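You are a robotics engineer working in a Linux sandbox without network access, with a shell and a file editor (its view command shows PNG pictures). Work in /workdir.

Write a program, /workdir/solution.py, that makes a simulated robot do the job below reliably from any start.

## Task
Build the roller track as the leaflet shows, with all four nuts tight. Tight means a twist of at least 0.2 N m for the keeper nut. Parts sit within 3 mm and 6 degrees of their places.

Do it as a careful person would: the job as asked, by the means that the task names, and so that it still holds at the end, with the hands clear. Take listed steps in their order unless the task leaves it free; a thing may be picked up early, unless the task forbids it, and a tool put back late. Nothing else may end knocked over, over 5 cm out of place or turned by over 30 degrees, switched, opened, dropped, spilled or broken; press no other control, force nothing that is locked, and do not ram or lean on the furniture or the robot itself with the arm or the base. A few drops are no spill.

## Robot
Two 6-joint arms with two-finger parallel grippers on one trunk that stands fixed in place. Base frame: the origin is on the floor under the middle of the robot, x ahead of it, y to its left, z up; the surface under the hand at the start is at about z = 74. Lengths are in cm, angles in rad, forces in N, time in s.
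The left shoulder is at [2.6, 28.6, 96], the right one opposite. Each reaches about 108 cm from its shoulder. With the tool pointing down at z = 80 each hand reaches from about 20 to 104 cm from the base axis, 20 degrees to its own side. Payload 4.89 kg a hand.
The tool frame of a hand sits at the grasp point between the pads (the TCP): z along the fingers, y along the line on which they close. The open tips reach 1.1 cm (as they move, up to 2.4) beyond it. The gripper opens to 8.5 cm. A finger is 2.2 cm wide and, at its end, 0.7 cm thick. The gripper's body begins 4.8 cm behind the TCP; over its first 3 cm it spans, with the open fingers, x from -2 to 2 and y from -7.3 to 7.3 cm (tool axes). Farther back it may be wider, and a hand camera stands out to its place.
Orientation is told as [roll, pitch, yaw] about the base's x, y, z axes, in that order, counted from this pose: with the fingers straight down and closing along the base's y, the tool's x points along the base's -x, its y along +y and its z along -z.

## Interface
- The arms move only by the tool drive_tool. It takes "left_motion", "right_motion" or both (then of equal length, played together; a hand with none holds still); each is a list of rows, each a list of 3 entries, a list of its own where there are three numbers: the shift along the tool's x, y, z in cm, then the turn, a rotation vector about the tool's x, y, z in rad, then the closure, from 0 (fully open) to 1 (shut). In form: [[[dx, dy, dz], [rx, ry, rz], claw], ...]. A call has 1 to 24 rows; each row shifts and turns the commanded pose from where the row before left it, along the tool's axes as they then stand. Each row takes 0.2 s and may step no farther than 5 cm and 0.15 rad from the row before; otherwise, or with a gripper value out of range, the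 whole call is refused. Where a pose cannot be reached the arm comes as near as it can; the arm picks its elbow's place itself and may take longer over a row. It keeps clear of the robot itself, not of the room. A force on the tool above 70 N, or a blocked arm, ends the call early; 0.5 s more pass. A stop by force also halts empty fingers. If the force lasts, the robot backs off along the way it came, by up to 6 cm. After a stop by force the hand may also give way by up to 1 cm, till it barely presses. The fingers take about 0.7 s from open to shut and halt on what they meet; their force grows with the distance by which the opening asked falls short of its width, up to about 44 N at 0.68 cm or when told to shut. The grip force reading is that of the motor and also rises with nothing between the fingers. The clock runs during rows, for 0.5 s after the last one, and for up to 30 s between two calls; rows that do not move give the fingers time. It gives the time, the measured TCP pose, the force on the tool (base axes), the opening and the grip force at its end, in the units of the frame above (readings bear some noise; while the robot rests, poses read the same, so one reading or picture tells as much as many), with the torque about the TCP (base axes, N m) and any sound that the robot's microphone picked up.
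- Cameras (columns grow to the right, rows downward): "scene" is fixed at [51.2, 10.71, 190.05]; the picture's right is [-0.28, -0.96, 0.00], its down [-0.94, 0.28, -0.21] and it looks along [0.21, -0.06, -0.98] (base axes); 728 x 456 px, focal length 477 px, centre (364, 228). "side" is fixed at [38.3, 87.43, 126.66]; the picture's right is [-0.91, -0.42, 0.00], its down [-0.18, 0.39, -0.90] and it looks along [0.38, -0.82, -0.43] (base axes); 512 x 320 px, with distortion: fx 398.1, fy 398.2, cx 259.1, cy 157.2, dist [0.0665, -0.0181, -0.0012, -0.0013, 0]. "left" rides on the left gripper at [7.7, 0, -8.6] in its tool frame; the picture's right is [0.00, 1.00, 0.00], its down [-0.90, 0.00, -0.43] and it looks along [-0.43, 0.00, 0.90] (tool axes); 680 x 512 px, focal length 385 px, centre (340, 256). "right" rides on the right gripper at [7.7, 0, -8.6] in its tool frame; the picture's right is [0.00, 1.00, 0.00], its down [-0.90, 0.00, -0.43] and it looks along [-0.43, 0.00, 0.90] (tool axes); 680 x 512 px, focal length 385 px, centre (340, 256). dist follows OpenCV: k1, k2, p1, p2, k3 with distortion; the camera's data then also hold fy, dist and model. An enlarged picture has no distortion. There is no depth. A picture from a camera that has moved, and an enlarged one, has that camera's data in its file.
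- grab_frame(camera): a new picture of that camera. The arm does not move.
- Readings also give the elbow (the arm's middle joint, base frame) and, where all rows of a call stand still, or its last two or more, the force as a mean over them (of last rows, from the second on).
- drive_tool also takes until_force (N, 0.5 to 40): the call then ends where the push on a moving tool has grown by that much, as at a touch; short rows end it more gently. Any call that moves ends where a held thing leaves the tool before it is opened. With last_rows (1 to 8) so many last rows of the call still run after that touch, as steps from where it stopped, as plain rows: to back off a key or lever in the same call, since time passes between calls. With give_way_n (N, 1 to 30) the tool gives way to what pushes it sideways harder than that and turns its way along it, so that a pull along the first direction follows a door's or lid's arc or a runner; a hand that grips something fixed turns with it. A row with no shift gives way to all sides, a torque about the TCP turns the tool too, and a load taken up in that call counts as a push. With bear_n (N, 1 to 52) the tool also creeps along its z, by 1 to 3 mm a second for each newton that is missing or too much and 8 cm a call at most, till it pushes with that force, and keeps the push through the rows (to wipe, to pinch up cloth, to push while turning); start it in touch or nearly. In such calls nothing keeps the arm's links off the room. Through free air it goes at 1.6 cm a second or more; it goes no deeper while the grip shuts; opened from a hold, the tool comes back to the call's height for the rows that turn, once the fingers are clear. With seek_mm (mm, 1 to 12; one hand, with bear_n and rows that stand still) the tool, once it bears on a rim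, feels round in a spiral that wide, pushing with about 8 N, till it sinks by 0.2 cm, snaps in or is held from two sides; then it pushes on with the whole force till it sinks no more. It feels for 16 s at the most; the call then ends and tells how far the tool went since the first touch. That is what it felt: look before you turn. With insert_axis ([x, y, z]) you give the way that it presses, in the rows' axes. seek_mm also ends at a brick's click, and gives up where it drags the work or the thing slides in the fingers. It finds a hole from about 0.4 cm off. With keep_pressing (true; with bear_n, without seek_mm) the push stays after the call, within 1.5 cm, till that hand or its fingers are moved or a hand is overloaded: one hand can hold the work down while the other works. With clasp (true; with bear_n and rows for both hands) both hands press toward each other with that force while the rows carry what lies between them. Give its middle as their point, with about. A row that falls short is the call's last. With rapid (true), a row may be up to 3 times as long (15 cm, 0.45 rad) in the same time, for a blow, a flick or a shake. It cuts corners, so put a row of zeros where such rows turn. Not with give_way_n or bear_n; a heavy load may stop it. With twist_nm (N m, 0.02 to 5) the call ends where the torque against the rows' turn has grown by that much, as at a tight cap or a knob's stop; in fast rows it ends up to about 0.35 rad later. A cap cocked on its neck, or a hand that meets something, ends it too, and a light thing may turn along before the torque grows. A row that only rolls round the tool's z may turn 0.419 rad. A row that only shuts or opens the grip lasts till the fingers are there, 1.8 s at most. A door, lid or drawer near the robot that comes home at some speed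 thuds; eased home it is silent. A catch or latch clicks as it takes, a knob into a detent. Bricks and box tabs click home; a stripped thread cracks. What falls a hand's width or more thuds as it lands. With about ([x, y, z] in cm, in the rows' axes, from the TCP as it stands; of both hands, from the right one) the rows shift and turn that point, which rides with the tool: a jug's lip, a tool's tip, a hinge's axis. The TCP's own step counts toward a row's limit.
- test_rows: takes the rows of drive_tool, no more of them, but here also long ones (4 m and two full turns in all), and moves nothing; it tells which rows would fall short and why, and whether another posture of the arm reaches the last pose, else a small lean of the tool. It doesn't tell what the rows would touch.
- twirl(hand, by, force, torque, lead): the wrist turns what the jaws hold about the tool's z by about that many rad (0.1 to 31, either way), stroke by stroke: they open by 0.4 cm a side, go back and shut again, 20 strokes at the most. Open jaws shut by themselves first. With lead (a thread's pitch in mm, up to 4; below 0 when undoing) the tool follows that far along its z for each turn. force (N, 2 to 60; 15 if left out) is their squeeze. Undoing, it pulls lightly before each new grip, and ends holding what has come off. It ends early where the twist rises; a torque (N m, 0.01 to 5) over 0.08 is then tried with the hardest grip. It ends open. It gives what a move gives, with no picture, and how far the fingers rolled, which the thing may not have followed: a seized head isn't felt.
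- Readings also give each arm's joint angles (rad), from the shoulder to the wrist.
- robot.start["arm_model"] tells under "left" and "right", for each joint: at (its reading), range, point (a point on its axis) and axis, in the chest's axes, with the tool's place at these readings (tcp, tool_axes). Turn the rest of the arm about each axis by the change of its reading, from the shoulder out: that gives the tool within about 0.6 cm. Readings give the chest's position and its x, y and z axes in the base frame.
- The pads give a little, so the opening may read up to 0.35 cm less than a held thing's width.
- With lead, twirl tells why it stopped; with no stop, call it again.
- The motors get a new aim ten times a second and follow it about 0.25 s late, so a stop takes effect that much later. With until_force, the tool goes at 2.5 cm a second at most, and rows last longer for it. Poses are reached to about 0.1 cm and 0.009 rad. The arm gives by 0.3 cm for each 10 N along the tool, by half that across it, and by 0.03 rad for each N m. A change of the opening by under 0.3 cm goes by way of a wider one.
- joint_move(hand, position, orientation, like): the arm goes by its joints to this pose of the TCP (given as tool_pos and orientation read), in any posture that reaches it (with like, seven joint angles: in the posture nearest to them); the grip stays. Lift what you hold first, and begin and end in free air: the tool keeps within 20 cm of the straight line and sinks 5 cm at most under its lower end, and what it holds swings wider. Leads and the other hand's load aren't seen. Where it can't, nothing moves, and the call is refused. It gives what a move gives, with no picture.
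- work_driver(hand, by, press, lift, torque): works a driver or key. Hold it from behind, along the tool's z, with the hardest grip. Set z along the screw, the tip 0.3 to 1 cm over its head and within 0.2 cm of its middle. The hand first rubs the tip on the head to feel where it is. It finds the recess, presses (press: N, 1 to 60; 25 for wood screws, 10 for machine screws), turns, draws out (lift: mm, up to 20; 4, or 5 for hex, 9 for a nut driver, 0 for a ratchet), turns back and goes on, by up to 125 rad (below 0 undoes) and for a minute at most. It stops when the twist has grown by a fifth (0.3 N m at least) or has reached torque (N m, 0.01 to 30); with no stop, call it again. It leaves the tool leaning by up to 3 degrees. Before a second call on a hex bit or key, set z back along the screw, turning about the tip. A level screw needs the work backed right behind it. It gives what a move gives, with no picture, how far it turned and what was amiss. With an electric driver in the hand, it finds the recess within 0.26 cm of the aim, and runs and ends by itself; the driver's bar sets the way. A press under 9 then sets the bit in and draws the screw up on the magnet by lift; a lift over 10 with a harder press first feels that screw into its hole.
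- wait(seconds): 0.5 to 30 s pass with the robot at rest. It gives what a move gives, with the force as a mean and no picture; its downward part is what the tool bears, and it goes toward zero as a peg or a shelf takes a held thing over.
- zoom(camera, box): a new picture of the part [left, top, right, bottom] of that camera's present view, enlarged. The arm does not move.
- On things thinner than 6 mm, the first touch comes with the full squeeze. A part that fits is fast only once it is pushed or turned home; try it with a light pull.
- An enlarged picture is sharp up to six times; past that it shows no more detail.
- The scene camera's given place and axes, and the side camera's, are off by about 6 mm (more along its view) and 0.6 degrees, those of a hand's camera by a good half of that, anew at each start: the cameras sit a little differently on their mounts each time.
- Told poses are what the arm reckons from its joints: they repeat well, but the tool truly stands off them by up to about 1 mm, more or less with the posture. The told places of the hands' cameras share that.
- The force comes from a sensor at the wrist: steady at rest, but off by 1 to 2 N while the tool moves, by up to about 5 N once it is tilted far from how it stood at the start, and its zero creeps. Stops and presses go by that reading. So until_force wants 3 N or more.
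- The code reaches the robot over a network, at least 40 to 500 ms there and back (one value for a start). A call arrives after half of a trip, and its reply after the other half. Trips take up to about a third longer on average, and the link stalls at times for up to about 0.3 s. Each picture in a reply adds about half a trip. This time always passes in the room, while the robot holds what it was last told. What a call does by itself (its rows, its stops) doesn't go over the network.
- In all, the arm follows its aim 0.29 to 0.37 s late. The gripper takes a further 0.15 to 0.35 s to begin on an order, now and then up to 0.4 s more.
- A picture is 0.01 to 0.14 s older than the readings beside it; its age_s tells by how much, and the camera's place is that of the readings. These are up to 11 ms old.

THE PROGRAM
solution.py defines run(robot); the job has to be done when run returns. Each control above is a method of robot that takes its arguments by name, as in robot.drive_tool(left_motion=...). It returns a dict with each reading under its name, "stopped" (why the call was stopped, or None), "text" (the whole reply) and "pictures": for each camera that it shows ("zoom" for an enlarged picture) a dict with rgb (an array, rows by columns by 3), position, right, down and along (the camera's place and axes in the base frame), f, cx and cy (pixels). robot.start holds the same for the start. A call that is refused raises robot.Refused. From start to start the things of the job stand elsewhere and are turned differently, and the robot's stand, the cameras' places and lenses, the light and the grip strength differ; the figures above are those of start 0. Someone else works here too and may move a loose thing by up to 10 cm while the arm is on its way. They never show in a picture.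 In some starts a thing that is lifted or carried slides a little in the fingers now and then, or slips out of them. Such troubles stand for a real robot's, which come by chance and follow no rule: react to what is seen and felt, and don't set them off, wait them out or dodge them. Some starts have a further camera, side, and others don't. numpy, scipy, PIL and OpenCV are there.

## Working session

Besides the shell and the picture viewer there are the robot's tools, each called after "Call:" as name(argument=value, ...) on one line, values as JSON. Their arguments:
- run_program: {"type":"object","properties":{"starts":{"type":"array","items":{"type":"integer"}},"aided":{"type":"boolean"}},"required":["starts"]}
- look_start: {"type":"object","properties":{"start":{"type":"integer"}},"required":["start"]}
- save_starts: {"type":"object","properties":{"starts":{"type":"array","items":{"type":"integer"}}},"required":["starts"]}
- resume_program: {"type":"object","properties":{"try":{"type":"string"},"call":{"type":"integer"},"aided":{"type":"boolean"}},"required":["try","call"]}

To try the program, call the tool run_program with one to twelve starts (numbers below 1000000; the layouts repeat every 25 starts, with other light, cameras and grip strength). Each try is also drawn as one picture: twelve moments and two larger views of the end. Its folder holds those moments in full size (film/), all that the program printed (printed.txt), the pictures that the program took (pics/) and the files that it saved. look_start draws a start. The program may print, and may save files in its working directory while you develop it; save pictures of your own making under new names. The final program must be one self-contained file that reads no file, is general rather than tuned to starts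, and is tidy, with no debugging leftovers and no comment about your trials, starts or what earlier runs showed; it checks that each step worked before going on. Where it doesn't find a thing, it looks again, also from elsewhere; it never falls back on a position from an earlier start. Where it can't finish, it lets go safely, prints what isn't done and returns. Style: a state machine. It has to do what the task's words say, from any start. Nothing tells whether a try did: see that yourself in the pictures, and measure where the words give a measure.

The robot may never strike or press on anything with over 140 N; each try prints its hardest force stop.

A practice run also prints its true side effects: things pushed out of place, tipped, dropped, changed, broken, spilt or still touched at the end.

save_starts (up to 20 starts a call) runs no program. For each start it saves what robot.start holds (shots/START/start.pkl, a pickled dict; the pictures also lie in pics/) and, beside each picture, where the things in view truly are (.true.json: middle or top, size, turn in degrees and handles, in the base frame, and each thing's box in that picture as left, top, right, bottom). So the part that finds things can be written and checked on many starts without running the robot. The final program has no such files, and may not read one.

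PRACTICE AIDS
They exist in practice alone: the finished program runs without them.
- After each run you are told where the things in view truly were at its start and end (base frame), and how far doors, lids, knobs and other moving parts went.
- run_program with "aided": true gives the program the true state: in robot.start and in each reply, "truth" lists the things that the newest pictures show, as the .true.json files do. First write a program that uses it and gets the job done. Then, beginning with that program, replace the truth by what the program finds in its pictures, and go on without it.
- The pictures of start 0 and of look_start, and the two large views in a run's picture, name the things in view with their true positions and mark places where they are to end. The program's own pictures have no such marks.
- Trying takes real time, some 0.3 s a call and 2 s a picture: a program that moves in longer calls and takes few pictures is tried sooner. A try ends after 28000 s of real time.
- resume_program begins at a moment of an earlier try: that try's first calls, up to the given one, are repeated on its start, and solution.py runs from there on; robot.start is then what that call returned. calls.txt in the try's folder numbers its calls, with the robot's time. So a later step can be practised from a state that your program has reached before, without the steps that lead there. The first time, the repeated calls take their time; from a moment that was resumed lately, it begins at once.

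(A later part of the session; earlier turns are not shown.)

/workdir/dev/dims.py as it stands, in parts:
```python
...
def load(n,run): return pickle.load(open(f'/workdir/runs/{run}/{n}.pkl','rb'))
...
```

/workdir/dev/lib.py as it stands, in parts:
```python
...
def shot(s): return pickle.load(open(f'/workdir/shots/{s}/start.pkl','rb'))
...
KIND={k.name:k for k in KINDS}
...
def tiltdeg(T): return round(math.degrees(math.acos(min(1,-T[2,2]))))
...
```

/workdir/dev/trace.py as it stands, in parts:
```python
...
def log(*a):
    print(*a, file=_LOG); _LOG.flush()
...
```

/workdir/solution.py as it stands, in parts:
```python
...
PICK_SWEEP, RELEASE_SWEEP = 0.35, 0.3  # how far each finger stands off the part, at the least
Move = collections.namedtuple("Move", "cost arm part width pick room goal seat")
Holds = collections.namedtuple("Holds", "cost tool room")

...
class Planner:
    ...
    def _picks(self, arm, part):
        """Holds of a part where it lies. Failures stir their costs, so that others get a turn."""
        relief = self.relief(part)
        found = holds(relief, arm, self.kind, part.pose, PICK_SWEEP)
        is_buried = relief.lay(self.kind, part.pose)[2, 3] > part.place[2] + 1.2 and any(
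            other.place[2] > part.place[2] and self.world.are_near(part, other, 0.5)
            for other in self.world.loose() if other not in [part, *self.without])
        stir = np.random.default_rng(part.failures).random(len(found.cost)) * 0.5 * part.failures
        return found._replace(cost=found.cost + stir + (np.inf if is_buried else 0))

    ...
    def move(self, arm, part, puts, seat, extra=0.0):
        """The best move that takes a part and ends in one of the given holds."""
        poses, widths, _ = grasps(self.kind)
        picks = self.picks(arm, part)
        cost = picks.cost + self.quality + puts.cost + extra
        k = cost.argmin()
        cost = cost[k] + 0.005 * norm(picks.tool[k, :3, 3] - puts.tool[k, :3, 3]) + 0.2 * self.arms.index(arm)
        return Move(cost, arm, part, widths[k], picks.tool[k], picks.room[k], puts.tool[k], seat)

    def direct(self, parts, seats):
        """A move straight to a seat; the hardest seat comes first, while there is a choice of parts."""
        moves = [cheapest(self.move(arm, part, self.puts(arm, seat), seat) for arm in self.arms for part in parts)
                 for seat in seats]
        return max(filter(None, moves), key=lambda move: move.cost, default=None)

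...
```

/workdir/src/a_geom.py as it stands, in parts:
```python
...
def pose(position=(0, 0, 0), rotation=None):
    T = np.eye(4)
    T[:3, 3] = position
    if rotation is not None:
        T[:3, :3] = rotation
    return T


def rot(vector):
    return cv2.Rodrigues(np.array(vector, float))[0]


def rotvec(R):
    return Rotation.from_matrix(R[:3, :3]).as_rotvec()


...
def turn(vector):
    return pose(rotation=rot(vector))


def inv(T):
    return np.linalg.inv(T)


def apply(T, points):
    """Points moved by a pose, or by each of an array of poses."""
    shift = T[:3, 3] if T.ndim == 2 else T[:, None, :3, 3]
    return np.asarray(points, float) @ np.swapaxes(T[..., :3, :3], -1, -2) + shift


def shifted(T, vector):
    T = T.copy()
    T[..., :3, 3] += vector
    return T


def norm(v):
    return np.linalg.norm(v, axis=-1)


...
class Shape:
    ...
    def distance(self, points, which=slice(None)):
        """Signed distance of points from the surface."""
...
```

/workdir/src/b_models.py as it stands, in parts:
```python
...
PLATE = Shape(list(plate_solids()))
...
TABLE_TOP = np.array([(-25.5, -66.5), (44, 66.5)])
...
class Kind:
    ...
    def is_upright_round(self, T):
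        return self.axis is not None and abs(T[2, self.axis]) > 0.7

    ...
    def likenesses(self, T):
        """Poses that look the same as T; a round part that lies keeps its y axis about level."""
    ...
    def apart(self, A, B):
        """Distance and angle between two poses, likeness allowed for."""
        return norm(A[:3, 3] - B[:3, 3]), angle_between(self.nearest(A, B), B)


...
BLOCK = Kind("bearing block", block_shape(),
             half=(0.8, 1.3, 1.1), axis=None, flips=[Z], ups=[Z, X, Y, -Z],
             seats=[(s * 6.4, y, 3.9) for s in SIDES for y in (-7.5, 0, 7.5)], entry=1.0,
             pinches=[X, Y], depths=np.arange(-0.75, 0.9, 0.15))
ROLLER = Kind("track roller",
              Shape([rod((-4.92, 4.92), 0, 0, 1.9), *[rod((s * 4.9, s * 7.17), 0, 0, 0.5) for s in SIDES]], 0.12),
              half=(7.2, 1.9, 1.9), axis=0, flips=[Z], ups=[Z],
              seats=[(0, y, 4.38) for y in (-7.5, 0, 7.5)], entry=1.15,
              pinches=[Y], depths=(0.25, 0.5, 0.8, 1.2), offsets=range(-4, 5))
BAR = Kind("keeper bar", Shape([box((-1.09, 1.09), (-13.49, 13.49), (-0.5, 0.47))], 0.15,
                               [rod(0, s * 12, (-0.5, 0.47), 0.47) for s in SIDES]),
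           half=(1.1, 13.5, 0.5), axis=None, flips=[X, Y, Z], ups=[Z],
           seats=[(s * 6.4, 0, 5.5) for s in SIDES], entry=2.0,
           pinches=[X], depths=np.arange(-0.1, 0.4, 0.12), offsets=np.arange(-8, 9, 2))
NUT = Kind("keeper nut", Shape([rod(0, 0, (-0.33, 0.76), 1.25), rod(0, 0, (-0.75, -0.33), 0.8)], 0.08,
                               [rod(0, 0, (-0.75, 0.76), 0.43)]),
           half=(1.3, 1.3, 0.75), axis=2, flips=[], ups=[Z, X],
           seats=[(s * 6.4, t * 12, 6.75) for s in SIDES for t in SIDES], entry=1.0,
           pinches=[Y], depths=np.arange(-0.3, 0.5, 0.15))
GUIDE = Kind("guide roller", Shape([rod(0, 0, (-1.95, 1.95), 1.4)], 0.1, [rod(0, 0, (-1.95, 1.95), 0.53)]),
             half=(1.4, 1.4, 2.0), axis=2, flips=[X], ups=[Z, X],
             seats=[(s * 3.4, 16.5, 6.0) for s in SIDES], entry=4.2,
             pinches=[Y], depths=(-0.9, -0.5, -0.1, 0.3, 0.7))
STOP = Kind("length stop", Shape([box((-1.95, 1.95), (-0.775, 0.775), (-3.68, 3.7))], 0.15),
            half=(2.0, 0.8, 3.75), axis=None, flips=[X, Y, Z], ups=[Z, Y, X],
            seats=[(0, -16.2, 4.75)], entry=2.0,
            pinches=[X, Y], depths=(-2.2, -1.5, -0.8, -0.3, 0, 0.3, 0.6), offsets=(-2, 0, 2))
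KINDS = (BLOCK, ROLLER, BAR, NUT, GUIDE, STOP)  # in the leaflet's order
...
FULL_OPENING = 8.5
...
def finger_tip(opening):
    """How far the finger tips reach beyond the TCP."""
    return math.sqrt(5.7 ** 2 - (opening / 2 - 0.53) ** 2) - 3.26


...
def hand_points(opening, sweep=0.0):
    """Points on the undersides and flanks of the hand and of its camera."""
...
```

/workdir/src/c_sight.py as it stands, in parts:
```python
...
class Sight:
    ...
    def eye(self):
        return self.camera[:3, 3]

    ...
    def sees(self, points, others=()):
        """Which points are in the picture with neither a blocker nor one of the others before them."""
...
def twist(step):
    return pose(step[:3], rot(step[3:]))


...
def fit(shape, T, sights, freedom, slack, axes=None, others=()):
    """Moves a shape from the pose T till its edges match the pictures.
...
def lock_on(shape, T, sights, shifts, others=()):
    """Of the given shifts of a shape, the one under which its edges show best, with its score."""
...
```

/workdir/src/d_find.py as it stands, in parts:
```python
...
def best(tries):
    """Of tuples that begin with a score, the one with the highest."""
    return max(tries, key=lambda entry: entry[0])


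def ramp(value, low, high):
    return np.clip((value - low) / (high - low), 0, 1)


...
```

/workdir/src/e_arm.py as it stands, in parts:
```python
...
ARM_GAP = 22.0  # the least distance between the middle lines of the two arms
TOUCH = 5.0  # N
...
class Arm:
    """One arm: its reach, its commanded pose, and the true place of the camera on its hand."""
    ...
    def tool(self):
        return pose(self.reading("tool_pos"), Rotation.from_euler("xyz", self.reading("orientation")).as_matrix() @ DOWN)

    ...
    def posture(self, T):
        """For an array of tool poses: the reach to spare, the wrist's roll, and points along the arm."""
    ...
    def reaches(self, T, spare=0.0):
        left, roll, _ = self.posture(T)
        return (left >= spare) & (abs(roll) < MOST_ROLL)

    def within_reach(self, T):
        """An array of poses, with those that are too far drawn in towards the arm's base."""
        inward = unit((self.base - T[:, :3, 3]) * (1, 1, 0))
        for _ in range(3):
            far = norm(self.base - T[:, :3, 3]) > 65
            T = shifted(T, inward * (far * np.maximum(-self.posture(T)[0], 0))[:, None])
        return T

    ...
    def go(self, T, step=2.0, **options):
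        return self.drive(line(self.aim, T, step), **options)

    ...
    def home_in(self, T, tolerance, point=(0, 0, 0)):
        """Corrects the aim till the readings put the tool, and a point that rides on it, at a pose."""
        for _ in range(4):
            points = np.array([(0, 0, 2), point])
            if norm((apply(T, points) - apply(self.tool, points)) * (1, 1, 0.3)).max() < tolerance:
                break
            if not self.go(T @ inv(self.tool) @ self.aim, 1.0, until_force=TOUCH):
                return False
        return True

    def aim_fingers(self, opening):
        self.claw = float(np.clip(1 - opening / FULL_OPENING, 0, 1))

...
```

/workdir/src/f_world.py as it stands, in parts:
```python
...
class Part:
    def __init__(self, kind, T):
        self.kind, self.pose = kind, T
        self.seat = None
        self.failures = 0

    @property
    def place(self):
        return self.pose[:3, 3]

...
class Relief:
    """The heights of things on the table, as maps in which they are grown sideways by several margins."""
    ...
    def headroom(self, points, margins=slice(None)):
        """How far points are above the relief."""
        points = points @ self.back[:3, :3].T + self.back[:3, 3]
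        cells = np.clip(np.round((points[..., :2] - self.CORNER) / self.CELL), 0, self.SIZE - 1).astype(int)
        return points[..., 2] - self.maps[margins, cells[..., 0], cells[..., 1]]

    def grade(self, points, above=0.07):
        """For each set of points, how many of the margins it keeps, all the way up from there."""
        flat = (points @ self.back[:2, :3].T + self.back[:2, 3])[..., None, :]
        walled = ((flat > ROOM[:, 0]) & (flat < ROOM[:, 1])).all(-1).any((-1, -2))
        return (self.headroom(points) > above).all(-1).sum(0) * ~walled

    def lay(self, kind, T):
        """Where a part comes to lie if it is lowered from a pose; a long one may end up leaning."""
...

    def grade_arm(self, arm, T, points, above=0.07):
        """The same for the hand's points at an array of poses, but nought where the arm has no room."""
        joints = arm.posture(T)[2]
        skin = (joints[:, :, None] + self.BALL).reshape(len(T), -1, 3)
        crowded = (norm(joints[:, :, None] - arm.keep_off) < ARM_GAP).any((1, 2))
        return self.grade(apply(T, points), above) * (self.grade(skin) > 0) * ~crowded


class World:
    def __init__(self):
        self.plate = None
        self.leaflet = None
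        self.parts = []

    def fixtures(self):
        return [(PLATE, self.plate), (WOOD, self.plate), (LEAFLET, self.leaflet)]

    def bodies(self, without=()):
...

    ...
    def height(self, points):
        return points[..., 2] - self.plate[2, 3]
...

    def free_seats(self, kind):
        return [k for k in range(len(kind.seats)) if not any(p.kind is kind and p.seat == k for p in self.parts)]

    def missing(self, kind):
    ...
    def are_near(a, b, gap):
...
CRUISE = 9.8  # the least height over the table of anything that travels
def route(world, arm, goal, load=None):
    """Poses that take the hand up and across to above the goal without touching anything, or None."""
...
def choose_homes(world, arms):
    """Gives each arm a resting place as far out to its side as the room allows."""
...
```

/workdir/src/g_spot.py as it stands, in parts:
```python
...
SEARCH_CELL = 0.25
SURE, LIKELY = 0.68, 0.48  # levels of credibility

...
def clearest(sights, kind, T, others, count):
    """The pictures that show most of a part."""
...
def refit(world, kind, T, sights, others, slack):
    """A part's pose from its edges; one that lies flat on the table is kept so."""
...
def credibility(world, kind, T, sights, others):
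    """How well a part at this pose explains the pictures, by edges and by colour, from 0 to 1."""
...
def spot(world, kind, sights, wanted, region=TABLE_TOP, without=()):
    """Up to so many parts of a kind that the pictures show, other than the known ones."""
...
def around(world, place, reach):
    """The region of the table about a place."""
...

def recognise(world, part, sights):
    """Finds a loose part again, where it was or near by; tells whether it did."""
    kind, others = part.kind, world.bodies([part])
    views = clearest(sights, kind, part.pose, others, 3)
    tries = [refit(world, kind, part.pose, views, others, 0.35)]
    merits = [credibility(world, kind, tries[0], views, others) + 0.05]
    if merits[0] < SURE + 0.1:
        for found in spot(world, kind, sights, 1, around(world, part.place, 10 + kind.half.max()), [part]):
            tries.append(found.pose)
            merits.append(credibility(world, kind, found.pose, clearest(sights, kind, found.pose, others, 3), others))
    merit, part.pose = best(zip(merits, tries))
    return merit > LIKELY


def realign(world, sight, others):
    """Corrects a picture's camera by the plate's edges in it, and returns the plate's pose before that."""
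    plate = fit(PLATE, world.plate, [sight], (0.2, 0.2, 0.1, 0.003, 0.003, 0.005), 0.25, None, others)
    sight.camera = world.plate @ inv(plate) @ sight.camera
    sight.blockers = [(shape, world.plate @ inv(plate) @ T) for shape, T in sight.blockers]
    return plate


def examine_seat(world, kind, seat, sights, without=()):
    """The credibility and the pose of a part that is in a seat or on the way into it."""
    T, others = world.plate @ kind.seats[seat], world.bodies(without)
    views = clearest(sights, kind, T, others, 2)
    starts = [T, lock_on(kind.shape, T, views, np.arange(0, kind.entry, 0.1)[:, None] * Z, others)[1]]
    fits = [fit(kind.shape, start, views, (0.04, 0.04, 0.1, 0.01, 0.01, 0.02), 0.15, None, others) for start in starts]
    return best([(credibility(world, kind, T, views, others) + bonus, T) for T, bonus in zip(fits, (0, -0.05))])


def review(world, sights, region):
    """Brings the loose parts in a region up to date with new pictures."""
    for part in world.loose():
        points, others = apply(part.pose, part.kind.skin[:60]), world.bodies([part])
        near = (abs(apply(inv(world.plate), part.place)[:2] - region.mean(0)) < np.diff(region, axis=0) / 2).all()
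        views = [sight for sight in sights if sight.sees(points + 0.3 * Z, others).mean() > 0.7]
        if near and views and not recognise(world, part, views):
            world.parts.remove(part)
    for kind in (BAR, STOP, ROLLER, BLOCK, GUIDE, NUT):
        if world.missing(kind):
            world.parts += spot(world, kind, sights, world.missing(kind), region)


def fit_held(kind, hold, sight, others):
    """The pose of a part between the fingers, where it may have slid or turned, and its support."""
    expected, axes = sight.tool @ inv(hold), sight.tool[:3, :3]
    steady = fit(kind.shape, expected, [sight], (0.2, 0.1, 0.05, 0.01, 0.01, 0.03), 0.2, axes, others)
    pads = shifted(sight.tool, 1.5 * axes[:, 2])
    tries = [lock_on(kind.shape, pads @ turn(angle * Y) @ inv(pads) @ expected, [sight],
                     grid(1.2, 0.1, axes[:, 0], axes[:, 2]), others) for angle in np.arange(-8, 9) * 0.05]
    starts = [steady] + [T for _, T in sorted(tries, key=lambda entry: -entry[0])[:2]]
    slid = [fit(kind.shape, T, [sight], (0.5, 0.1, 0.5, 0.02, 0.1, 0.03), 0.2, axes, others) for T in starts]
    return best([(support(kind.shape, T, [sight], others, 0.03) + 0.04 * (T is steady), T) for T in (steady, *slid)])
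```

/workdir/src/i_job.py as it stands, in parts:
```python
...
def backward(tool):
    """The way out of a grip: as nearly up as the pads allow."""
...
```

```bash
cd /workdir && python - <<'EOF'
s=open('src/b_models.py').read()
s=s.replace("half=(1.3, 1.3, 0.75), axis=2, flips=[], ups=[Z, X],","half=(1.3, 1.3, 0.75), axis=2, flips=[], ups=[Z, X, -Z],")
open('src/b_models.py','w').write(s)

s=open('src/f_world.py').read()
s=s.replace('''        self.seat = None
        self.failures = 0
''','''        self.seat = None  # the seat that it is done with
        self.stud = None  # the seat of a nut that is on its stud, but isn't known to be tight
        self.failures = 0
''')
open('src/f_world.py','w').write(s)

s=open('src/e_arm.py').read()
s=s.replace('''        for _ in range(4):
            points = np.array([(0, 0, 2), point])
            if norm((apply(T, points) - apply(self.tool, points)) * (1, 1, 0.3)).max() < tolerance:
                break
            if not self.go(T @ inv(self.tool) @ self.aim, 1.0, until_force=TOUCH):
                return False
        return True
''','''        points = np.array([(0, 0, 2), point])
        for gain in (0.8, 0.6, 0.5):
            if norm((apply(T, points) - apply(self.tool, points)) * (1, 1, 0.3)).max() < tolerance:
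                break
            miss = inv(self.tool) @ T
            self.go(self.aim @ twist(gain * np.r_[miss[:3, 3], rotvec(miss)]), 1.0, until_force=TOUCH)
''')
open('src/e_arm.py','w').write(s)

s=open('src/g_spot.py').read()
s=s.replace("SURE, LIKELY = 0.68, 0.48  # levels of credibility","SURE, FAIR, LIKELY = 0.68, 0.56, 0.48  # levels of credibility\nIN_PLACE = 0.27  # how far a part may seem to be off its seat")
a=s.index('def recognise('); b=s.index('def fit_held(')
s=s[:a]+'''def realign(world, sight, others):
    """Corrects a picture's camera by the plate's edges in it. Returns where the plate stands by the arm's readings."""
    plate = fit(PLATE, world.plate, [sight], (0.2, 0.2, 0.1, 0.003, 0.003, 0.005), 0.25, None, others)
    sight.camera = world.plate @ inv(plate) @ sight.camera
    sight.blockers = [(shape, world.plate @ inv(plate) @ T) for shape, T in sight.blockers]
    return plate


def showing(sights, kind, T, others, share):
    """The pictures that would show so much of a part."""
    return [sight for sight in sights if sight.sees(apply(T, kind.skin[:60]) + 0.3 * Z, others).mean() > share]


def examine_seat(world, kind, seat, sights, without=()):
    """The credibility and the pose of a part that is in a seat or on the way into it."""
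    T, others = world.seat_pose(kind, seat), world.bodies(without)
    views = clearest(sights, kind, T, others, 2)
    starts = [T, lock_on(kind.shape, T, views, np.arange(0, kind.entry, 0.1)[:, None] * Z, others)[1]]
    fits = [fit(kind.shape, start, views, (0.04, 0.04, 0.1, 0.01, 0.01, 0.02), 0.15, None, others) for start in starts]
    return best([(credibility(world, kind, T, views, others) + bonus, T) for T, bonus in zip(fits, (0, -0.05))])


def is_seated(world, kind, seat, sights, without=()):
    merit, T = examine_seat(world, kind, seat, sights, without)
    return merit > FAIR and kind.apart(world.seat_pose(kind, seat), T)[0] < IN_PLACE


def recognise(world, part, sights):
    """Finds a loose part again, where it was or near by; tells whether it did."""
    kind, others = part.kind, world.bodies([part])
    if part.stud is not None:
        merit, part.pose = examine_seat(world, kind, part.stud, sights, [part])
        return merit > FAIR
    views = clearest(sights, kind, part.pose, others, 3)
    tries = [refit(world, kind, part.pose, views, others, 0.35)]
    merits = [credibility(world, kind, tries[0], views, others) + 0.05]
    if merits[0] < SURE + 0.1:
        for found in spot(world, kind, sights, 1, around(world, part.place, 10 + kind.half.max()), [part]):
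            tries.append(found.pose)
            merits.append(credibility(world, kind, found.pose, clearest(sights, kind, found.pose, others, 3), others))
    merit, part.pose = best(zip(merits, tries))
    return merit > LIKELY


def adopt(world, kind, sights):
    """Takes note of missing parts that turn out to be in or on a seat."""
    for seat in world.free_seats(kind):
        T = world.seat_pose(kind, seat)
        views = showing(sights, kind, T, world.bodies(), 0.4)
        if world.missing(kind) and views and not any(norm(part.place - T[:3, 3]) < 1.5 for part in world.loose(kind)):
            merit, seen = examine_seat(world, kind, seat, views)
            if merit > SURE:
                part = Part(kind, seen)
                if kind is NUT:
                    part.stud = seat
                elif kind.apart(T, seen)[0] < IN_PLACE:
                    part.pose, part.seat = T, seat
                world.parts.append(part)


def review(world, sights, region):
    """Brings the loose parts in a region up to date with new pictures, and looks for the missing ones."""
    for part in world.loose():
        near = (abs(apply(inv(world.plate), part.place)[:2] - region.mean(0)) < np.diff(region, axis=0) / 2).all()
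        views = showing(sights, part.kind, part.pose, world.bodies([part]), 0.7)
        if near and views and not recognise(world, part, views):
            world.parts.remove(part)
    for kind in (BAR, STOP, ROLLER, BLOCK, GUIDE, NUT):
        adopt(world, kind, sights)
        if world.missing(kind):
            world.parts += spot(world, kind, sights, world.missing(kind), region)


'''+s[b:]
s=s.replace("+ 0.04 * (T is steady)","+ 0.1 * (T is steady)")
open('src/g_spot.py','w').write(s)

s=open('src/f_world.py').read()
s=s.replace('''    def free_seats(self, kind):''','''    def seat_pose(self, kind, seat):
        return self.plate @ kind.seats[seat]

    def free_seats(self, kind):''')
open('src/f_world.py','w').write(s)
EOF
cat > src/h_plan.py <<'EOF'


# ----------------------------------------------------------------------------------------------
# Choosing what to take, how to hold it and where to put it.
# ----------------------------------------------------------------------------------------------

PICK_SWEEP, RELEASE_SWEEP = 0.35, 0.3  # how far each finger stands off the part, at the least
HOVER = 0.35  # how far above its entry a part is lined up
NUT_TILT = 0.14  # how far the hand may tilt while it turns a nut
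Move = collections.namedtuple("Move", "cost arm part width pick room goal seat")
Grasps = collections.namedtuple("Grasps", "poses widths costs")
Holds = collections.namedtuple("Holds", "cost tool room")


def tilt_of(T):
    return np.arccos(np.clip(-T[..., 2, 2], -1, 1))


@functools.lru_cache(None)
def grasps(kind):
    """Ways to hold a kind of part, up to its likenesses, as tool poses in its frame."""
    pad = np.array([(x, 0, z) for x in np.arange(-1.05, 1.1, 0.1) for z in np.arange(-3.55, -0.1, 0.1)])
    length = np.eye(3)[kind.half.argmax()]
    steepest = 45 if kind.is_long else 90 if kind in (GUIDE, STOP) else 180
    angles = np.r_[-steepest:steepest + 1:7.5, (-5, -2.5, 2.5, 5) if kind is NUT else ()]
    found = []
    for pinch, angle in itertools.product(kind.pinches, np.radians(angles)):
        R = rot(angle * pinch) @ np.array([np.cross(pinch, -Z), pinch, -Z]).T
        width, face = 2 * kind.half @ pinch, (kind.shape.high @ pinch - 0.02) * Y
        for depth, offset in itertools.product(kind.depths, kind.offsets):
            tip = depth * R[:, 2] + offset * length
            contact = (pad + face) @ R.T + tip
            contact = contact[kind.shape.distance(contact) < 0.02]
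            G = pose(tip - finger_tip(width) * R[:, 2], R)
            x, _, z = apply(inv(G), kind.skin).T
            if len(contact) > 35 and not (z < -4.2 - 3 * ramp(abs(x), 2.5, 5)).any():
                lever = norm(contact.mean(0) * (1 - pinch))
                found.append((G, width, math.log(500 / len(contact)) + 0.25 * lever + 0.02 * lever ** 2))
    return Grasps(*[np.array(column) for column in zip(*found)])


def holds(relief, arm, kind, T, sweep, rise=1.5, among=slice(None), ways=None):
    """For each grasp, the best way for an arm to hold a part at T with it, and to lift it by so much."""
    poses, widths, _ = ways or grasps(kind)
    tools = kind.likenesses(T)[:, None] @ poses
    tilt, lean = tilt_of(tools), abs(tools[..., 2, 1])
    possible = np.zeros(tilt.shape, bool)
    possible[:, among] = True
    possible &= (tilt < 1.1) & (lean < 0.6)
    possible[possible] = arm.reaches(shifted(tools[possible], rise * Z), 0.2)
    spare, roll, _ = arm.posture(tools[possible])
    strain = np.where(possible, 2 * tilt + 2 * tilt ** 2 + 2 * lean, np.inf)
    strain[possible] += 0.05 * abs(roll) + ramp(abs(roll), 2.4, 3) + 0.4 * ramp(spare, 2.5, 0.5)
    every = np.arange(len(poses))
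    found = Holds(np.full(len(poses), np.inf), tools[0].copy(), np.zeros(len(poses), int))
    for choice, width in itertools.product(strain.argsort(0), set(widths)):
        k = every[(strain[choice, every] < found.cost) & (widths == width)]
        if len(k):
            room = relief.grade_arm(arm, tools[choice[k], k], hand_points(width, sweep))
            cost = strain[choice[k], k] + np.array([np.inf, 1.2, 0.3, 0])[room]
            better = cost < found.cost[k]
            k = k[better]
            found.cost[k], found.tool[k], found.room[k] = cost[better], tools[choice[k], k], room[better]
    return found


def cheapest(moves):
    return min((move for move in moves if move and np.isfinite(move.cost)), key=lambda move: move.cost, default=None)


class Planner:
    """Plans the next move of a part of one kind, in the world as it stands, without some of its parts."""

    def __init__(self, world, arms, kind, without=()):
        self.world, self.arms, self.kind, self.without = world, arms, kind, list(without)
        self.grasps = grasps(kind)
        self.picks = functools.lru_cache(None)(self._picks)
        self.puts = functools.lru_cache(None)(self._puts)
        self.relief = functools.lru_cache(None)(lambda part: world.relief([part, *without]))

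    def _picks(self, arm, part):
        """Holds of a part where it lies. Failures stir their costs, so that others get a turn."""
        relief = self.relief(part)
        found = holds(relief, arm, self.kind, part.pose, PICK_SWEEP)
        is_buried = relief.lay(self.kind, part.pose)[2, 3] > part.place[2] + 1.2 and any(
            other.place[2] > part.place[2] and self.world.are_near(part, other, 0.5)
            for other in self.world.loose() if other not in [part, *self.without])
        stir = np.random.default_rng(part.failures).random(len(found.cost)) * 0.5 * part.failures
        return found._replace(cost=found.cost + stir + (np.inf if is_buried else 0))

    def _puts(self, arm, seat):
        """Holds of a part in a seat, unless something lies over it."""
        world, kind = self.world, self.kind
        goal = world.seat_pose(kind, seat)
        found = holds(self.relief(None), arm, kind, goal, RELEASE_SWEEP, kind.entry + HOVER)
        loose = Relief(world.plate, [part.body for part in world.loose() if part not in self.without])
        extra = np.inf if loose.headroom(apply(goal, kind.skin), 1).min() < 0 else 0
        if kind is NUT:
            extra += np.where(tilt_of(found.tool) < NUT_TILT, 8 * tilt_of(found.tool), np.inf)
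        return found._replace(cost=found.cost + extra)

    def move(self, arm, part, puts, seat, extra=0.0):
        """The best move that takes a part and ends in one of the given holds."""
        picks = self.picks(arm, part)
        cost = picks.cost + self.grasps.costs + puts.cost + extra
        k = cost.argmin()
        cost = cost[k] + 0.005 * norm(picks.tool[k, :3, 3] - puts.tool[k, :3, 3]) + 0.2 * self.arms.index(arm)
        return Move(cost, arm, part, self.grasps.widths[k], picks.tool[k], picks.room[k], puts.tool[k], seat)

    def direct(self, parts, seats):
        """A move straight to a seat; the hardest seat comes first, while there is a choice of parts."""
        moves = [cheapest(self.move(arm, part, self.puts(arm, seat), seat) for arm in self.arms for part in parts)
                 for seat in seats]
        return max(filter(None, moves), key=lambda move: move.cost, default=None)

    def spots(self, part, towards, rest):
        """Some spots on the free table, the handiest first, each as a list of poses that rest there."""
        world, kind = self.world, self.kind
        cells = np.array([(x, y, 0) for x in np.arange(-21, 18, 3.0) for y in np.arange(-48, 49, 3.0)])
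        places = apply(world.plate, cells)
        reach = np.array([norm((places - arm.base)[:, :2]) for arm in self.arms]).max(0)
        cost = 0.3 * norm(places - part.place) + norm(places - towards) + 3 * np.maximum(reach - 84, 0)
        yaws = (0,) if kind.is_upright_round(rest) else np.arange(4) * np.pi / 4
        ring = np.array([rot(angle * Z)[0] for angle in np.arange(12) * np.pi / 6])
        used = []
        for k in np.argsort(cost):
            if len(used) < 24 and all(norm(cells[k] - cell) > 5 for cell in used):
                poses = []
                for T in [pose(cells[k], rot(yaw * Z)) @ rest for yaw in yaws]:
                    outline = apply(T, kind.skin[:100]) * (1, 1, 0)
                    rim = apply(world.plate, np.vstack([outline, *(outline + 3 * ring[:, None])]))
                    if outline[:, 0].min() > TABLE_TOP[0, 0] + 3 and self.relief(part).headroom(rim, 2).min() > -0.05:
                        poses.append(world.plate @ T)
                if poses:
                    used.append(cells[k])
                    yield poses

    def relay(self, part, seats, rest):
        """A move to a spot on the table, from where the part can go on to one of the seats, if any are given."""
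        onward = [(arm, self.puts(arm, seat).cost + self.grasps.costs) for arm in self.arms for seat in seats]
        takers = {arm: np.isfinite(self.picks(arm, part).cost) for arm in self.arms}
        if not any(map(np.any, takers.values())) or (seats and not any(np.isfinite(c).any() for _, c in onward)):
            return None
        towards = self.world.seat_pose(self.kind, seats[0])[:3, 3] if seats else part.place
        hold_at = functools.partial(holds, self.relief(part), kind=self.kind, sweep=PICK_SWEEP)
        moves = []
        for poses in self.spots(part, towards, rest):
            for T in poses:
                later = min([(cost + hold_at(arm, T=T, among=np.isfinite(cost)).cost).min() for arm, cost in onward],
                            default=0.0)
                if np.isfinite(later):
                    moves += [self.move(arm, part, hold_at(arm, T=T, among=among), None, later)
                              for arm, among in takers.items()]
            if sum(np.isfinite(move.cost) for move in moves) >= 4:
                break
        return cheapest(moves)

    def parking(self, move, hold):
        """A tool pose that rests a part on the free table, with the hold that the hand has on it; or None."""
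        way = Grasps(hold[None], np.array([move.width]), np.zeros(1))
        for rest in self.kind.rests:
            for T in itertools.chain.from_iterable(self.spots(move.part, move.part.place, rest)):
                found = holds(self.relief(move.part), move.arm, self.kind, T, RELEASE_SWEEP, ways=way)
                if np.isfinite(found.cost[0]):
                    return found.tool[0]
        return None


def candidate_moves(world, arms, kind):
    """Moves towards filling a kind's seats, or None for each way that is barred, in the order of preference."""
    parts, seats = world.loose(kind), world.free_seats(kind)
    for part in parts:
        if part.stud is not None:
            yield Planner(world, arms, kind, [part]).direct([part], [part.stud])
    parts = [part for part in parts if part.stud is None]
    planner = Planner(world, arms, kind)
    yield planner.direct(parts, seats)
    for part in parts:
        yield planner.relay(part, seats, kind.rests[0])
    for part in parts:
        if len(kind.flips) < 3 and len(kind.rests) > 2 and part.pose[2, 2] < -0.3:
            yield planner.relay(part, [], kind.rests[1])
    sites = parts + [Part(kind, world.seat_pose(kind, seat)) for seat in seats]
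    for other in sorted(world.loose(), key=lambda other: -other.place[2]):
        if other.stud is None and any(site is not other and world.are_near(site, other, 4) for site in sites):
            for rest in other.kind.rests:
                yield Planner(world, arms, other.kind).relay(other, [], rest)


def plan(world, arms, kind):
    """The next move: straight to a seat, by way of the table, turning a part over, or clearing the way."""
    return next(filter(None, candidate_moves(world, arms, kind)), None)
EOF
cat > dev/dry.py <<'EOF'
from rl import *
L=pickle.load(open('/workdir/dev/layouts.pkl','rb'))
PLATES={n:pose((85,round(P[1,3]/5)*5,74)) if abs(rotvec(P)[2])<0.2 else pose((64.5,-55,74),rot(-np.pi/4*Z)) for n,(P,_,_) in L.items()}
def tpose(t):
    k=KIND[t['name']]; yaw=math.radians(t['yaw'])+(0 if k is STOP else np.pi/2)
    return k,pose(t['centre'],rot(yaw*Z))
POOL=collections.defaultdict(list)
for n,(P,_,ts) in L.items():
    for t in ts:
        k,T=tpose(t); POOL[k].append(inv(PLATES[n])@T)
def make(n,seed=None):
    w=World(); w.plate=PLATES[n]; w.leaflet=w.plate@inv(L[n][0])@L[n][1]
    r=dict(shot(n)); arms=[Arm(None,r,'right'),Arm(None,r,'left')]
    choose_homes(w,arms); rng=np.random.default_rng(seed or 0)
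    if seed is None:
        for t in L[n][2]:
            k,T=tpose(t)
            if k is ROLLER and abs(T[2,3]-75.9)>0.05: T=w.relief().lay(k,T)
            w.parts.append(Part(k,T))
    for k in (BAR,ROLLER,STOP,GUIDE,BLOCK,NUT):
        while w.missing(k)>0:
            T=POOL[k][rng.integers(len(POOL[k]))]
            T=w.plate@shifted(T@turn(rng.normal()*(0.15 if k is BAR else 1)*Z),np.r_[rng.normal(size=2)*2,0]); T[2,3]=74+k.half[2]
            if norm(T[:2,3])>101: continue
            loc=apply(inv(w.plate)@T,k.skin)
            if loc[:,0].min()<-25: continue
            if w.relief().headroom(apply(T,k.skin)*(1,1,0)+74*Z,2).min()<-0.05: continue
            if any(w.are_near(Part(k,T),p,2.5) for p in w.parts if norm(p.place-T[:3,3])<25): continue
            w.parts.append(Part(k,T))
    for a in arms: a.aim=a.home; a.readings[a.side+'_opening']=4
    return w,arms
def dry(w,arms,kinds=KINDS):
    out=[]; worst=0
    for kind in kinds:
        n=0
        while w.free_seats(kind):
            t0=time.time(); n+=1
            m=plan(w,arms,kind) if w.loose(kind) and n<16 else None
            worst=max(worst,time.time()-t0)
            if m is None: out.append(f'NO PLAN {kind.name} {w.free_seats(kind)} {[apply(inv(w.plate),p.place).round() for p in w.loose(kind)]}'); break
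            G=inv(m.part.pose)@m.pick; a=m.arm
            a.aim_fingers(m.width+1.9)
            r=route(w,a,shifted(m.pick,3*backward(m.pick)))
            a.aim=m.pick; a.claw=1; w.parts.remove(m.part)
            r2=route(w,a,m.goal,apply(inv(G),m.part.kind.shape.corners[::3]))
            m.part.pose=m.goal@inv(G); m.part.seat=m.seat; w.parts.append(m.part)
            a.aim=shifted(m.goal,2.5*Z); r3=route(w,a,a.aim); a.aim=r3[-1] if r3 else a.aim; r4=route(w,a,a.home)
            bad=''.join(str(i) for i,x in enumerate((r,r2,r3,r4)) if x is None)
            if m.seat is None or bad or m.room<2 or m.cost>6 or (kind is NUT and tiltdeg(m.goal)>3):
                out.append(f"{m.part.kind.name.split()[1][:3]}>{m.seat}{a.side[0]} c{m.cost:.1f} t{tiltdeg(m.pick)}/{tiltdeg(m.goal)} r{m.room}"+(f' NOROUTE{bad}' if bad else ''))
    return out+[f'{worst:.0f}s']
if __name__=='__main__':
    for arg in sys.argv[1:]:
        n,*seed=map(int,arg.split(':'))
        w,arms=make(n,*seed); print(arg,' | '.join(dry(w,arms)),flush=True)
EOF
cd dev; (python dry.py 0 1 2 3 4 5 6 7 8 9 > /tmp/a.txt 2>&1 &  python dry.py 10 11 12 13 14 15 16 17 18 19 > /tmp/b.txt 2>&1; wait); cat /tmp/a.txt /tmp/b.txt
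```

```text
Shell command timed out.
Tool interaction exceeded 880.0 seconds.
```

```bash

```

```text
(no output)
```

```bash
cat /tmp/a.txt /tmp/b.txt; ps aux --sort=-%cpu | head -5 | cut -c1-150; free -m; env | grep -i thread
```

```text
0 bar>Noner c10.5 t15/15 r2 | nut>Noner c4.7 t0/0 r3 | 3s
1 nut>Noner c7.1 t15/15 r2 | 4s
2 blo>1r c6.2 t30/30 r3 | nut>2r c3.7 t5/5 r3 | nut>Noner c5.8 t15/15 r3 | nut>Noner c6.0 t15/15 r2 | 3s
3 nut>Noner c6.6 t15/15 r2 | 2s
4 blo>1r c6.5 t30/30 r2 | NO PLAN bearing block [4] [array([ 12., -29.,   1.])] | nut>3r c3.8 t5/5 r3 | nut>Noner c5.7 t15/15 r3 | nut>Noner c5.8 t15/15 r3 | 2s
10 blo>1l c6.1 t30/30 r3 | nut>Noner c6.0 t15/15 r2 | 3s
11 rol>Nonel c3.8 t14/8 r2 | nut>Noner c5.9 t15/15 r3 | nut>Noner c6.3 t15/15 r2 | 5s
12 rol>Nonel c2.7 t0/0 r2 | nut>Noner c6.3 t15/15 r2 | nut>Noner c5.7 t15/15 r3 | 5s
13 nut>Noner c7.2 t23/23 r3 | 3s
USER       PID %CPU %MEM    VSZ   RSS TTY      STAT START   TIME COMMAND
root        51  7.6  0.0      0     0 ?        S    17:57  10:32 [kswapd0]
root         1  0.3  0.3  66980 12560 ?        S<Ll 17:57   0:29 /process_api --firecracker-init --addr 0.0.0.0:2024 --max-ws-buffer-size 32768 --bloc
root      3142  0.2  0.0      0     0 ?        I    19:53   0:03 [kworker/0:2-virtio_vsock]
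               total        used        free      shared  buff/cache   available
Mem:            3984         248        3838          13          43        3736
Swap:              0           0           0
```

```bash
cd /workdir && python - <<'EOF'
s=open('src/h_plan.py').read()
s=s.replace('''        self.picks = functools.lru_cache(None)(self._picks)
        self.puts = functools.lru_cache(None)(self._puts)
        self.relief = functools.lru_cache(None)(lambda part: world.relief([part, *without]))

    def _picks(''','''        self.memory = {}

    @remembered
    def relief(self, part):
        return self.world.relief([part, *self.without])

    @remembered
    def picks(''')
s=s.replace("    def _puts(","    @remembered\n    def puts(")
s=s.replace('''class Planner:''','''def remembered(method):
    """Makes a planner's method work out each answer only once."""
    def recall(self, *arguments):
        if (method, arguments) not in self.memory:
            self.memory[method, arguments] = method(self, *arguments)
        return self.memory[method, arguments]
    return recall


class Planner:''')
open('src/h_plan.py','w').write(s)
s=open('dev/dry.py').read()
s+="    import resource; print('MB',resource.getrusage(resource.RUSAGE_SELF).ru_maxrss//1000)\n"
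open('dev/dry.py','w').write(s)
EOF
cd dev; export OPENBLAS_NUM_THREADS=1; ulimit -v 2500000; (timeout 400 python dry.py 5 6 7 8 9 > /tmp/a.txt 2>&1 & timeout 400 python dry.py 14 15 16 17 18 19 > /tmp/b.txt 2>&1; wait); cat /tmp/a.txt /tmp/b.txt
```

```text
5 nut>Noner c6.6 t15/15 r2 | 2s
6 blo>1r c2.4 t8/8 r3 NOROUTE01 | nut>Noner c6.2 t8/8 r3 | 1s
7 nut>Noner c6.3 t15/15 r3 | 2s
8 1s
9 nut>Noner c6.0 t15/15 r3 | 2s
MB 213
14 bar>0r c5.7 t8/8 r1 | nut>1r c3.6 t5/5 r3 | nut>0r c3.5 t5/5 r3 | nut>2r c4.0 t8/8 r3 | nut>Noner c9.4 t23/23 r3 | nut>3l c4.5 t8/8 r3 | 2s
15 nut>Noner c6.8 t23/23 r3 | nut>Noner c5.7 t15/15 r3 | 2s
16 blo>5l c4.3 t15/15 r3 NOROUTE0 | blo>0r c6.4 t30/30 r3 | nut>Noner c4.7 t0/0 r3 | 2s
17 blo>1r c5.5 t23/23 r1 | nut>3l c4.6 t8/8 r3 | nut>0r c4.0 t8/8 r3 | 3s
18 NO PLAN bearing block [0] [array([11.,  8.,  1.])] | rol>Nonel c2.8 t0/0 r2 | 4s
19 nut>Noner c7.2 t8/8 r3 | nut>3l c4.5 t8/8 r3 | 2s
MB 213
```

```bash
cd /workdir && cat > dev/t10.py <<'EOF'
from dry import *
def why(w,arms,part):
    kind=part.kind; P=Planner(w,arms,kind); rel=P.relief(part)
    print(part.place,'yaw',round(math.degrees(math.atan2(part.pose[1,0],part.pose[0,0]))))
    poses,widths,_=grasps(kind)
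    for a in arms:
        tools=(kind.likenesses(part.pose)[:,None]@poses); W=np.broadcast_to(widths,tools.shape[:2]).ravel(); tools=tools.reshape(-1,4,4)
        k=(tilt_of(tools)<1.1)&(abs(tools[:,2,1])<0.6); k[k]=a.reaches(shifted(tools[k],1.5*Z),0.2)
        res={}
        for T,wd in zip(tools[k],W[k]):
            hp=hand_points(wd,0.35); h=rel.headroom(apply(T,hp),0); i=h.argmin()
            g=rel.grade_arm(a,T[None],hp)[0]
            key=(float(wd),tiltdeg(T),round(math.degrees(math.atan2(-T[1,2],-T[0,2]))))
            if key not in res or h[i]>res[key][0]: res[key]=(round(float(h[i]),2),int(g),hp[i].round(1),apply(inv(w.plate)@T,hp[i:i+1])[0].round(1))
        for key in sorted(res): print(' ',a.side,key,*res[key])
if __name__=='__main__':
    w,arms=make(18)
    p=[p for p in w.loose(BLOCK) if norm(apply(inv(w.plate),p.place)[:2]-(11,8))<2][0]
    why(w,arms,p)
    print([(q.kind.name,q.place) for q in w.parts if norm(q.place-p.place)<15])
EOF
cd dev; timeout 100 python t10.py
```

```text
[96.1  8.2 75.1] yaw -132
  right (2.6, 30, -132) -1.25 0 [0.8 3.1 0.9] [7.6 8.9 2.5]
  right (2.6, 38, -132) -1.6 0 [-0.8 -3.1  0.1] [7.5 8.9 2.1]
  right (2.6, 45, -132) -1.96 0 [-0.8 -3.1  0.1] [7.5 8.9 1.8]
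  right (2.6, 53, -132) -2.21 0 [-0.8 -3.1  0.1] [7.5 8.8 1.5]
  right (2.6, 60, -132) -2.47 0 [-0.8 -3.1  0.1] [7.5 8.8 1.3]
  left (1.6, 15, 138) 1.24 2 [-1.4  3.2 -1.4] [7.1 7.5 5. ]
  left (1.6, 23, 138) 1.02 1 [-1.4  2.  -1.4] [7.5 8.7 4.8]
  left (1.6, 30, 138) -0.06 0 [-1.4  2.  -1.4] [7.4 8.8 3.7]
  left (1.6, 38, 138) -0.89 0 [ 0.8 -2.6  0.2] [7.6 7.9 2.9]
  left (1.6, 45, 138) -1.9 0 [-4.3 -1.6 -8.6] [ 3.9 16.9  6.2]
  left (1.6, 53, 138) -2.72 0 [-1.4  0.8 -3.6] [ 6.  11.8  4.1]
  left (1.6, 60, 138) -3.77 0 [-3.1 -0.5 -8.6] [ 2.7 16.5  4.3]
  left (2.6, 38, -132) -1.6 0 [-0.8 -3.1  0.1] [7.5 8.9 2.1]
  left (2.6, 45, -132) -1.96 0 [-0.8 -3.1  0.1] [7.5 8.9 1.8]
  left (2.6, 53, -132) -2.21 0 [-0.8 -3.1  0.1] [7.5 8.8 1.5]
  left (2.6, 60, -132) -2.47 0 [-0.8 -3.1  0.1] [7.5 8.8 1.3]
[('bearing block', array([96.1,  8.2, 75.1])), ('track roller', array([84.6, 15.8, 76.9]))]
```

```bash
cd /workdir && cat > dev/t11.py <<'EOF'
from dry import *
import dry as D
_r=route
def rt(world,arm,goal,load=None):
    r=_r(world,arm,goal,load)
    if r is None:
        points=hand_points(round(max(arm.opening, FULL_OPENING*(1-arm.claw)),1))
        if load is not None: points=np.vstack([points,load])
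        rel=world.relief(); ends=np.array([arm.aim,goal]); lifts=np.maximum(CRUISE-world.height(apply(ends,points)).min(1),0)
        E=arm.within_reach(shifted(ends,lifts[:,None]*Z))
        print('ends',E[:,:3,3],'roll',arm.posture(E)[1],'grade',[rel.grade_arm(arm,E[i:i+1],points,0.5)[0] for i in (0,1)],'hand',rel.grade(apply(E,points),0.5))
        for T in E:
            h=rel.headroom(apply(T,points),1); i=h.argmin(); print('  ',h[i],points[i],apply(inv(world.plate)@T,points[i:i+1]))
    return r
D.route=rt
for n in (6,16):
    w,arms=make(n); print(dry(w,arms,[BLOCK]))
EOF
cd dev; timeout 200 python t11.py
```

```text
ends [[ 78.6   -12.5    86.047]
 [ 68.6   -59.56   86.099]] roll [ 0.214 -0.047] grade [np.int64(3), np.int64(0)] hand [3 3]
   3.8028875599465266 [ 0.    -3.7    1.424] [[ -6.4   -11.2    10.623]]
   9.799999999999997 [ 1.1   -2.95   2.174] [[-18.378 -56.893   9.8  ]]
ends [[ 68.6   -59.56   87.396]
 [ 78.269  -5.     87.396]] roll [-0.047  0.317] grade [np.int64(0), np.int64(3)] hand [3 3]
   9.799999999999997 [ 0.919 -1.28   3.506] [[-17.352 -55.528   9.8  ]]
   6.049999999999997 [ 0.919 -1.28   3.506] [[-7.185 -1.28   9.8  ]]
['blo>1r c2.4 t8/8 r3 NOROUTE01', '2s']
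ends [[ 35.13   66.426 109.99 ]
 [ 65.204 -35.513  86.255]] roll [0.36  0.203] grade [np.int64(3), np.int64(0)] hand [3 3]
   33.74281378560703 [-1.1   -2.7    2.247] [[-47.292  65.065  33.743]]
   9.799999999999997 [ 1.1   -2.7    2.247] [[-22.303 -36.625   9.8  ]]
['blo>5l c4.3 t15/15 r3 NOROUTE0', 'blo>0r c6.4 t30/30 r3', '1s']
```

```bash
cd /workdir && python - <<'EOF'
s=open('src/f_world.py').read()
a=s.index('    def grade_arm('); b=s.index('class World:')
s=s[:a]+'''    def has_room(self, arm, T):
        """At which of an array of tool poses the arm's links are clear of things, walls and the other arm."""
        joints = arm.posture(T)[2]
        skin = (joints[:, :, None] + self.BALL).reshape(len(T), -1, 3)
        return (self.grade(skin) > 0) & (norm(joints[:, :, None] - arm.keep_off) > ARM_GAP).all((1, 2))

    def grade_arm(self, arm, T, points, above=0.07):
        """The grade of the hand's points at an array of poses, but nought where the arm has no room."""
        return self.grade(apply(T, points), above) * self.has_room(arm, T)


'''+s[b:]
open('src/f_world.py','w').write(s)
s=open('src/h_plan.py').read()
s=s.replace('''            room = relief.grade_arm(arm, tools[choice[k], k], hand_points(width, sweep))
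''','''            room = relief.grade_arm(arm, tools[choice[k], k], hand_points(width, sweep))
            room *= relief.has_room(arm, arm.within_reach(shifted(tools[choice[k], k], (CRUISE + 1) * Z)))
''')
s=s.replace('''                    if outline[:, 0].min() > TABLE_TOP[0, 0] + 3 and self.relief(part).headroom(rim, 2).min() > -0.05:
''','''                    is_apart = outline[:, 0].min() > TABLE_TOP[0, 0] + 3 and not is_by_plate(outline)
                    if is_apart and self.relief(part).headroom(rim, 2).min() > -0.05:
''')
s=s.replace('''def remembered(method):''','''def is_by_plate(points):
    return (abs(points[:, :2]) < PLATE.high[:2] + 4).all(1).any()


def gets_shut_in(world, arms, part):
    """Whether a part would be hard to pick up once the seats that may come before its own are filled."""
    if not is_by_plate(apply(inv(world.plate) @ part.pose, part.kind.skin)):
        return False
    built = [Part(kind, world.plate @ seat) for kind in KINDS[:KINDS.index(part.kind) + 1] for seat in kind.seats]
    relief = Relief(world.plate, world.fixtures() + [other.body for other in built if not world.are_near(part, other, 0.4)])
    return all(holds(relief, arm, part.kind, part.pose, PICK_SWEEP).room.max() < 2 for arm in arms)


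def remembered(method):''')
s=s.replace('''    planner = Planner(world, arms, kind)
    yield planner.direct(parts, seats)
''','''    planner = Planner(world, arms, kind)
    for part in world.loose():
        if part.stud is None and gets_shut_in(world, arms, part):
            yield planner.direct([part], seats) if part.kind is kind else None
            yield Planner(world, arms, part.kind).relay(part, [], part.kind.rests[0])
    yield planner.direct(parts, seats)
''')
s=s.replace('''    """The next move: straight to a seat, by way of the table, turning a part over, or clearing the way."""''','''    """The next move: freeing a part, to a seat, by way of the table, turning a part over, or clearing the way."""''')
open('src/h_plan.py','w').write(s)
s=open('dev/dry.py').read()
s=s.replace("def tpose","for n,v in pickle.load(open('/workdir/dev/calib.pkl','rb')).items(): PLATES[n]=shifted(v[0],(74-v[0][2,3])*Z)\ndef tpose")
open('dev/dry.py','w').write(s)
EOF
cd dev; export OPENBLAS_NUM_THREADS=1; ulimit -v 2500000; (timeout 500 python dry.py 0 1 2 3 4 5 6 7 8 9 > /tmp/a.txt 2>&1 & timeout 500 python dry.py 10 11 12 13 14 15 16 17 18 19 > /tmp/b.txt 2>&1; wait); cat /tmp/a.txt /tmp/b.txt
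```

```text
0 bar>Noner c10.5 t15/15 r2 | 5s
1 nut>Noner c7.1 t15/15 r2 | 4s
2 bar>Noner c2.2 t0/0 r2 | blo>1r c6.2 t30/30 r3 | nut>2r c3.7 t5/5 r3 | nut>Noner c5.8 t15/15 r3 | nut>Noner c6.0 t15/15 r2 | 3s
3 bar>Noner c1.4 t0/0 r3 | nut>Noner c6.3 t15/15 r2 | nut>Noner c5.8 t15/15 r3 | 3s
4 bar>Noner c1.5 t0/0 r3 | nut>2r c3.7 t5/5 r3 | nut>Noner c5.7 t15/15 r3 | 2s
5 nut>Noner c6.6 t15/15 r2 | 3s
6 nut>Noner c6.2 t8/8 r3 | 2s
7 nut>Noner c6.4 t15/15 r3 | 7s
8 3s
9 nut>Noner c6.1 t15/15 r3 | 2s
MB 212
10 blo>1l c6.1 t30/30 r3 | nut>Noner c6.0 t15/15 r2 | 5s
11 rol>Nonel c2.7 t0/0 r1 | nut>Noner c5.9 t15/15 r3 | nut>Noner c6.4 t15/15 r2 | 5s
12 rol>Nonel c2.7 t0/0 r2 | nut>Noner c6.3 t15/15 r2 | nut>Noner c5.8 t15/15 r3 | 7s
13 nut>Noner c7.2 t23/23 r3 | 3s
14 bar>0r c5.7 t8/8 r1 | nut>1r c3.6 t5/5 r3 | nut>0r c3.5 t5/5 r3 | nut>2r c4.0 t8/8 r3 | nut>Noner c9.4 t23/23 r3 | nut>3l c4.5 t8/8 r3 | 4s
15 bar>Nonel c1.6 t0/0 r3 | nut>Noner c6.8 t23/23 r3 | nut>Noner c5.7 t15/15 r3 | 3s
16 blo>0r c6.4 t30/30 r3 | nut>Noner c4.7 t0/0 r3 | 4s
17 blo>1r c5.5 t23/23 r1 | nut>3l c4.6 t8/8 r3 | nut>0r c4.0 t8/8 r3 | 6s
18 blo>4l c6.3 t23/23 r1 | rol>Nonel c2.8 t0/0 r2 | 5s
19 nut>Noner c7.2 t8/8 r3 | nut>3l c4.5 t8/8 r3 | 3s
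MB 225
```

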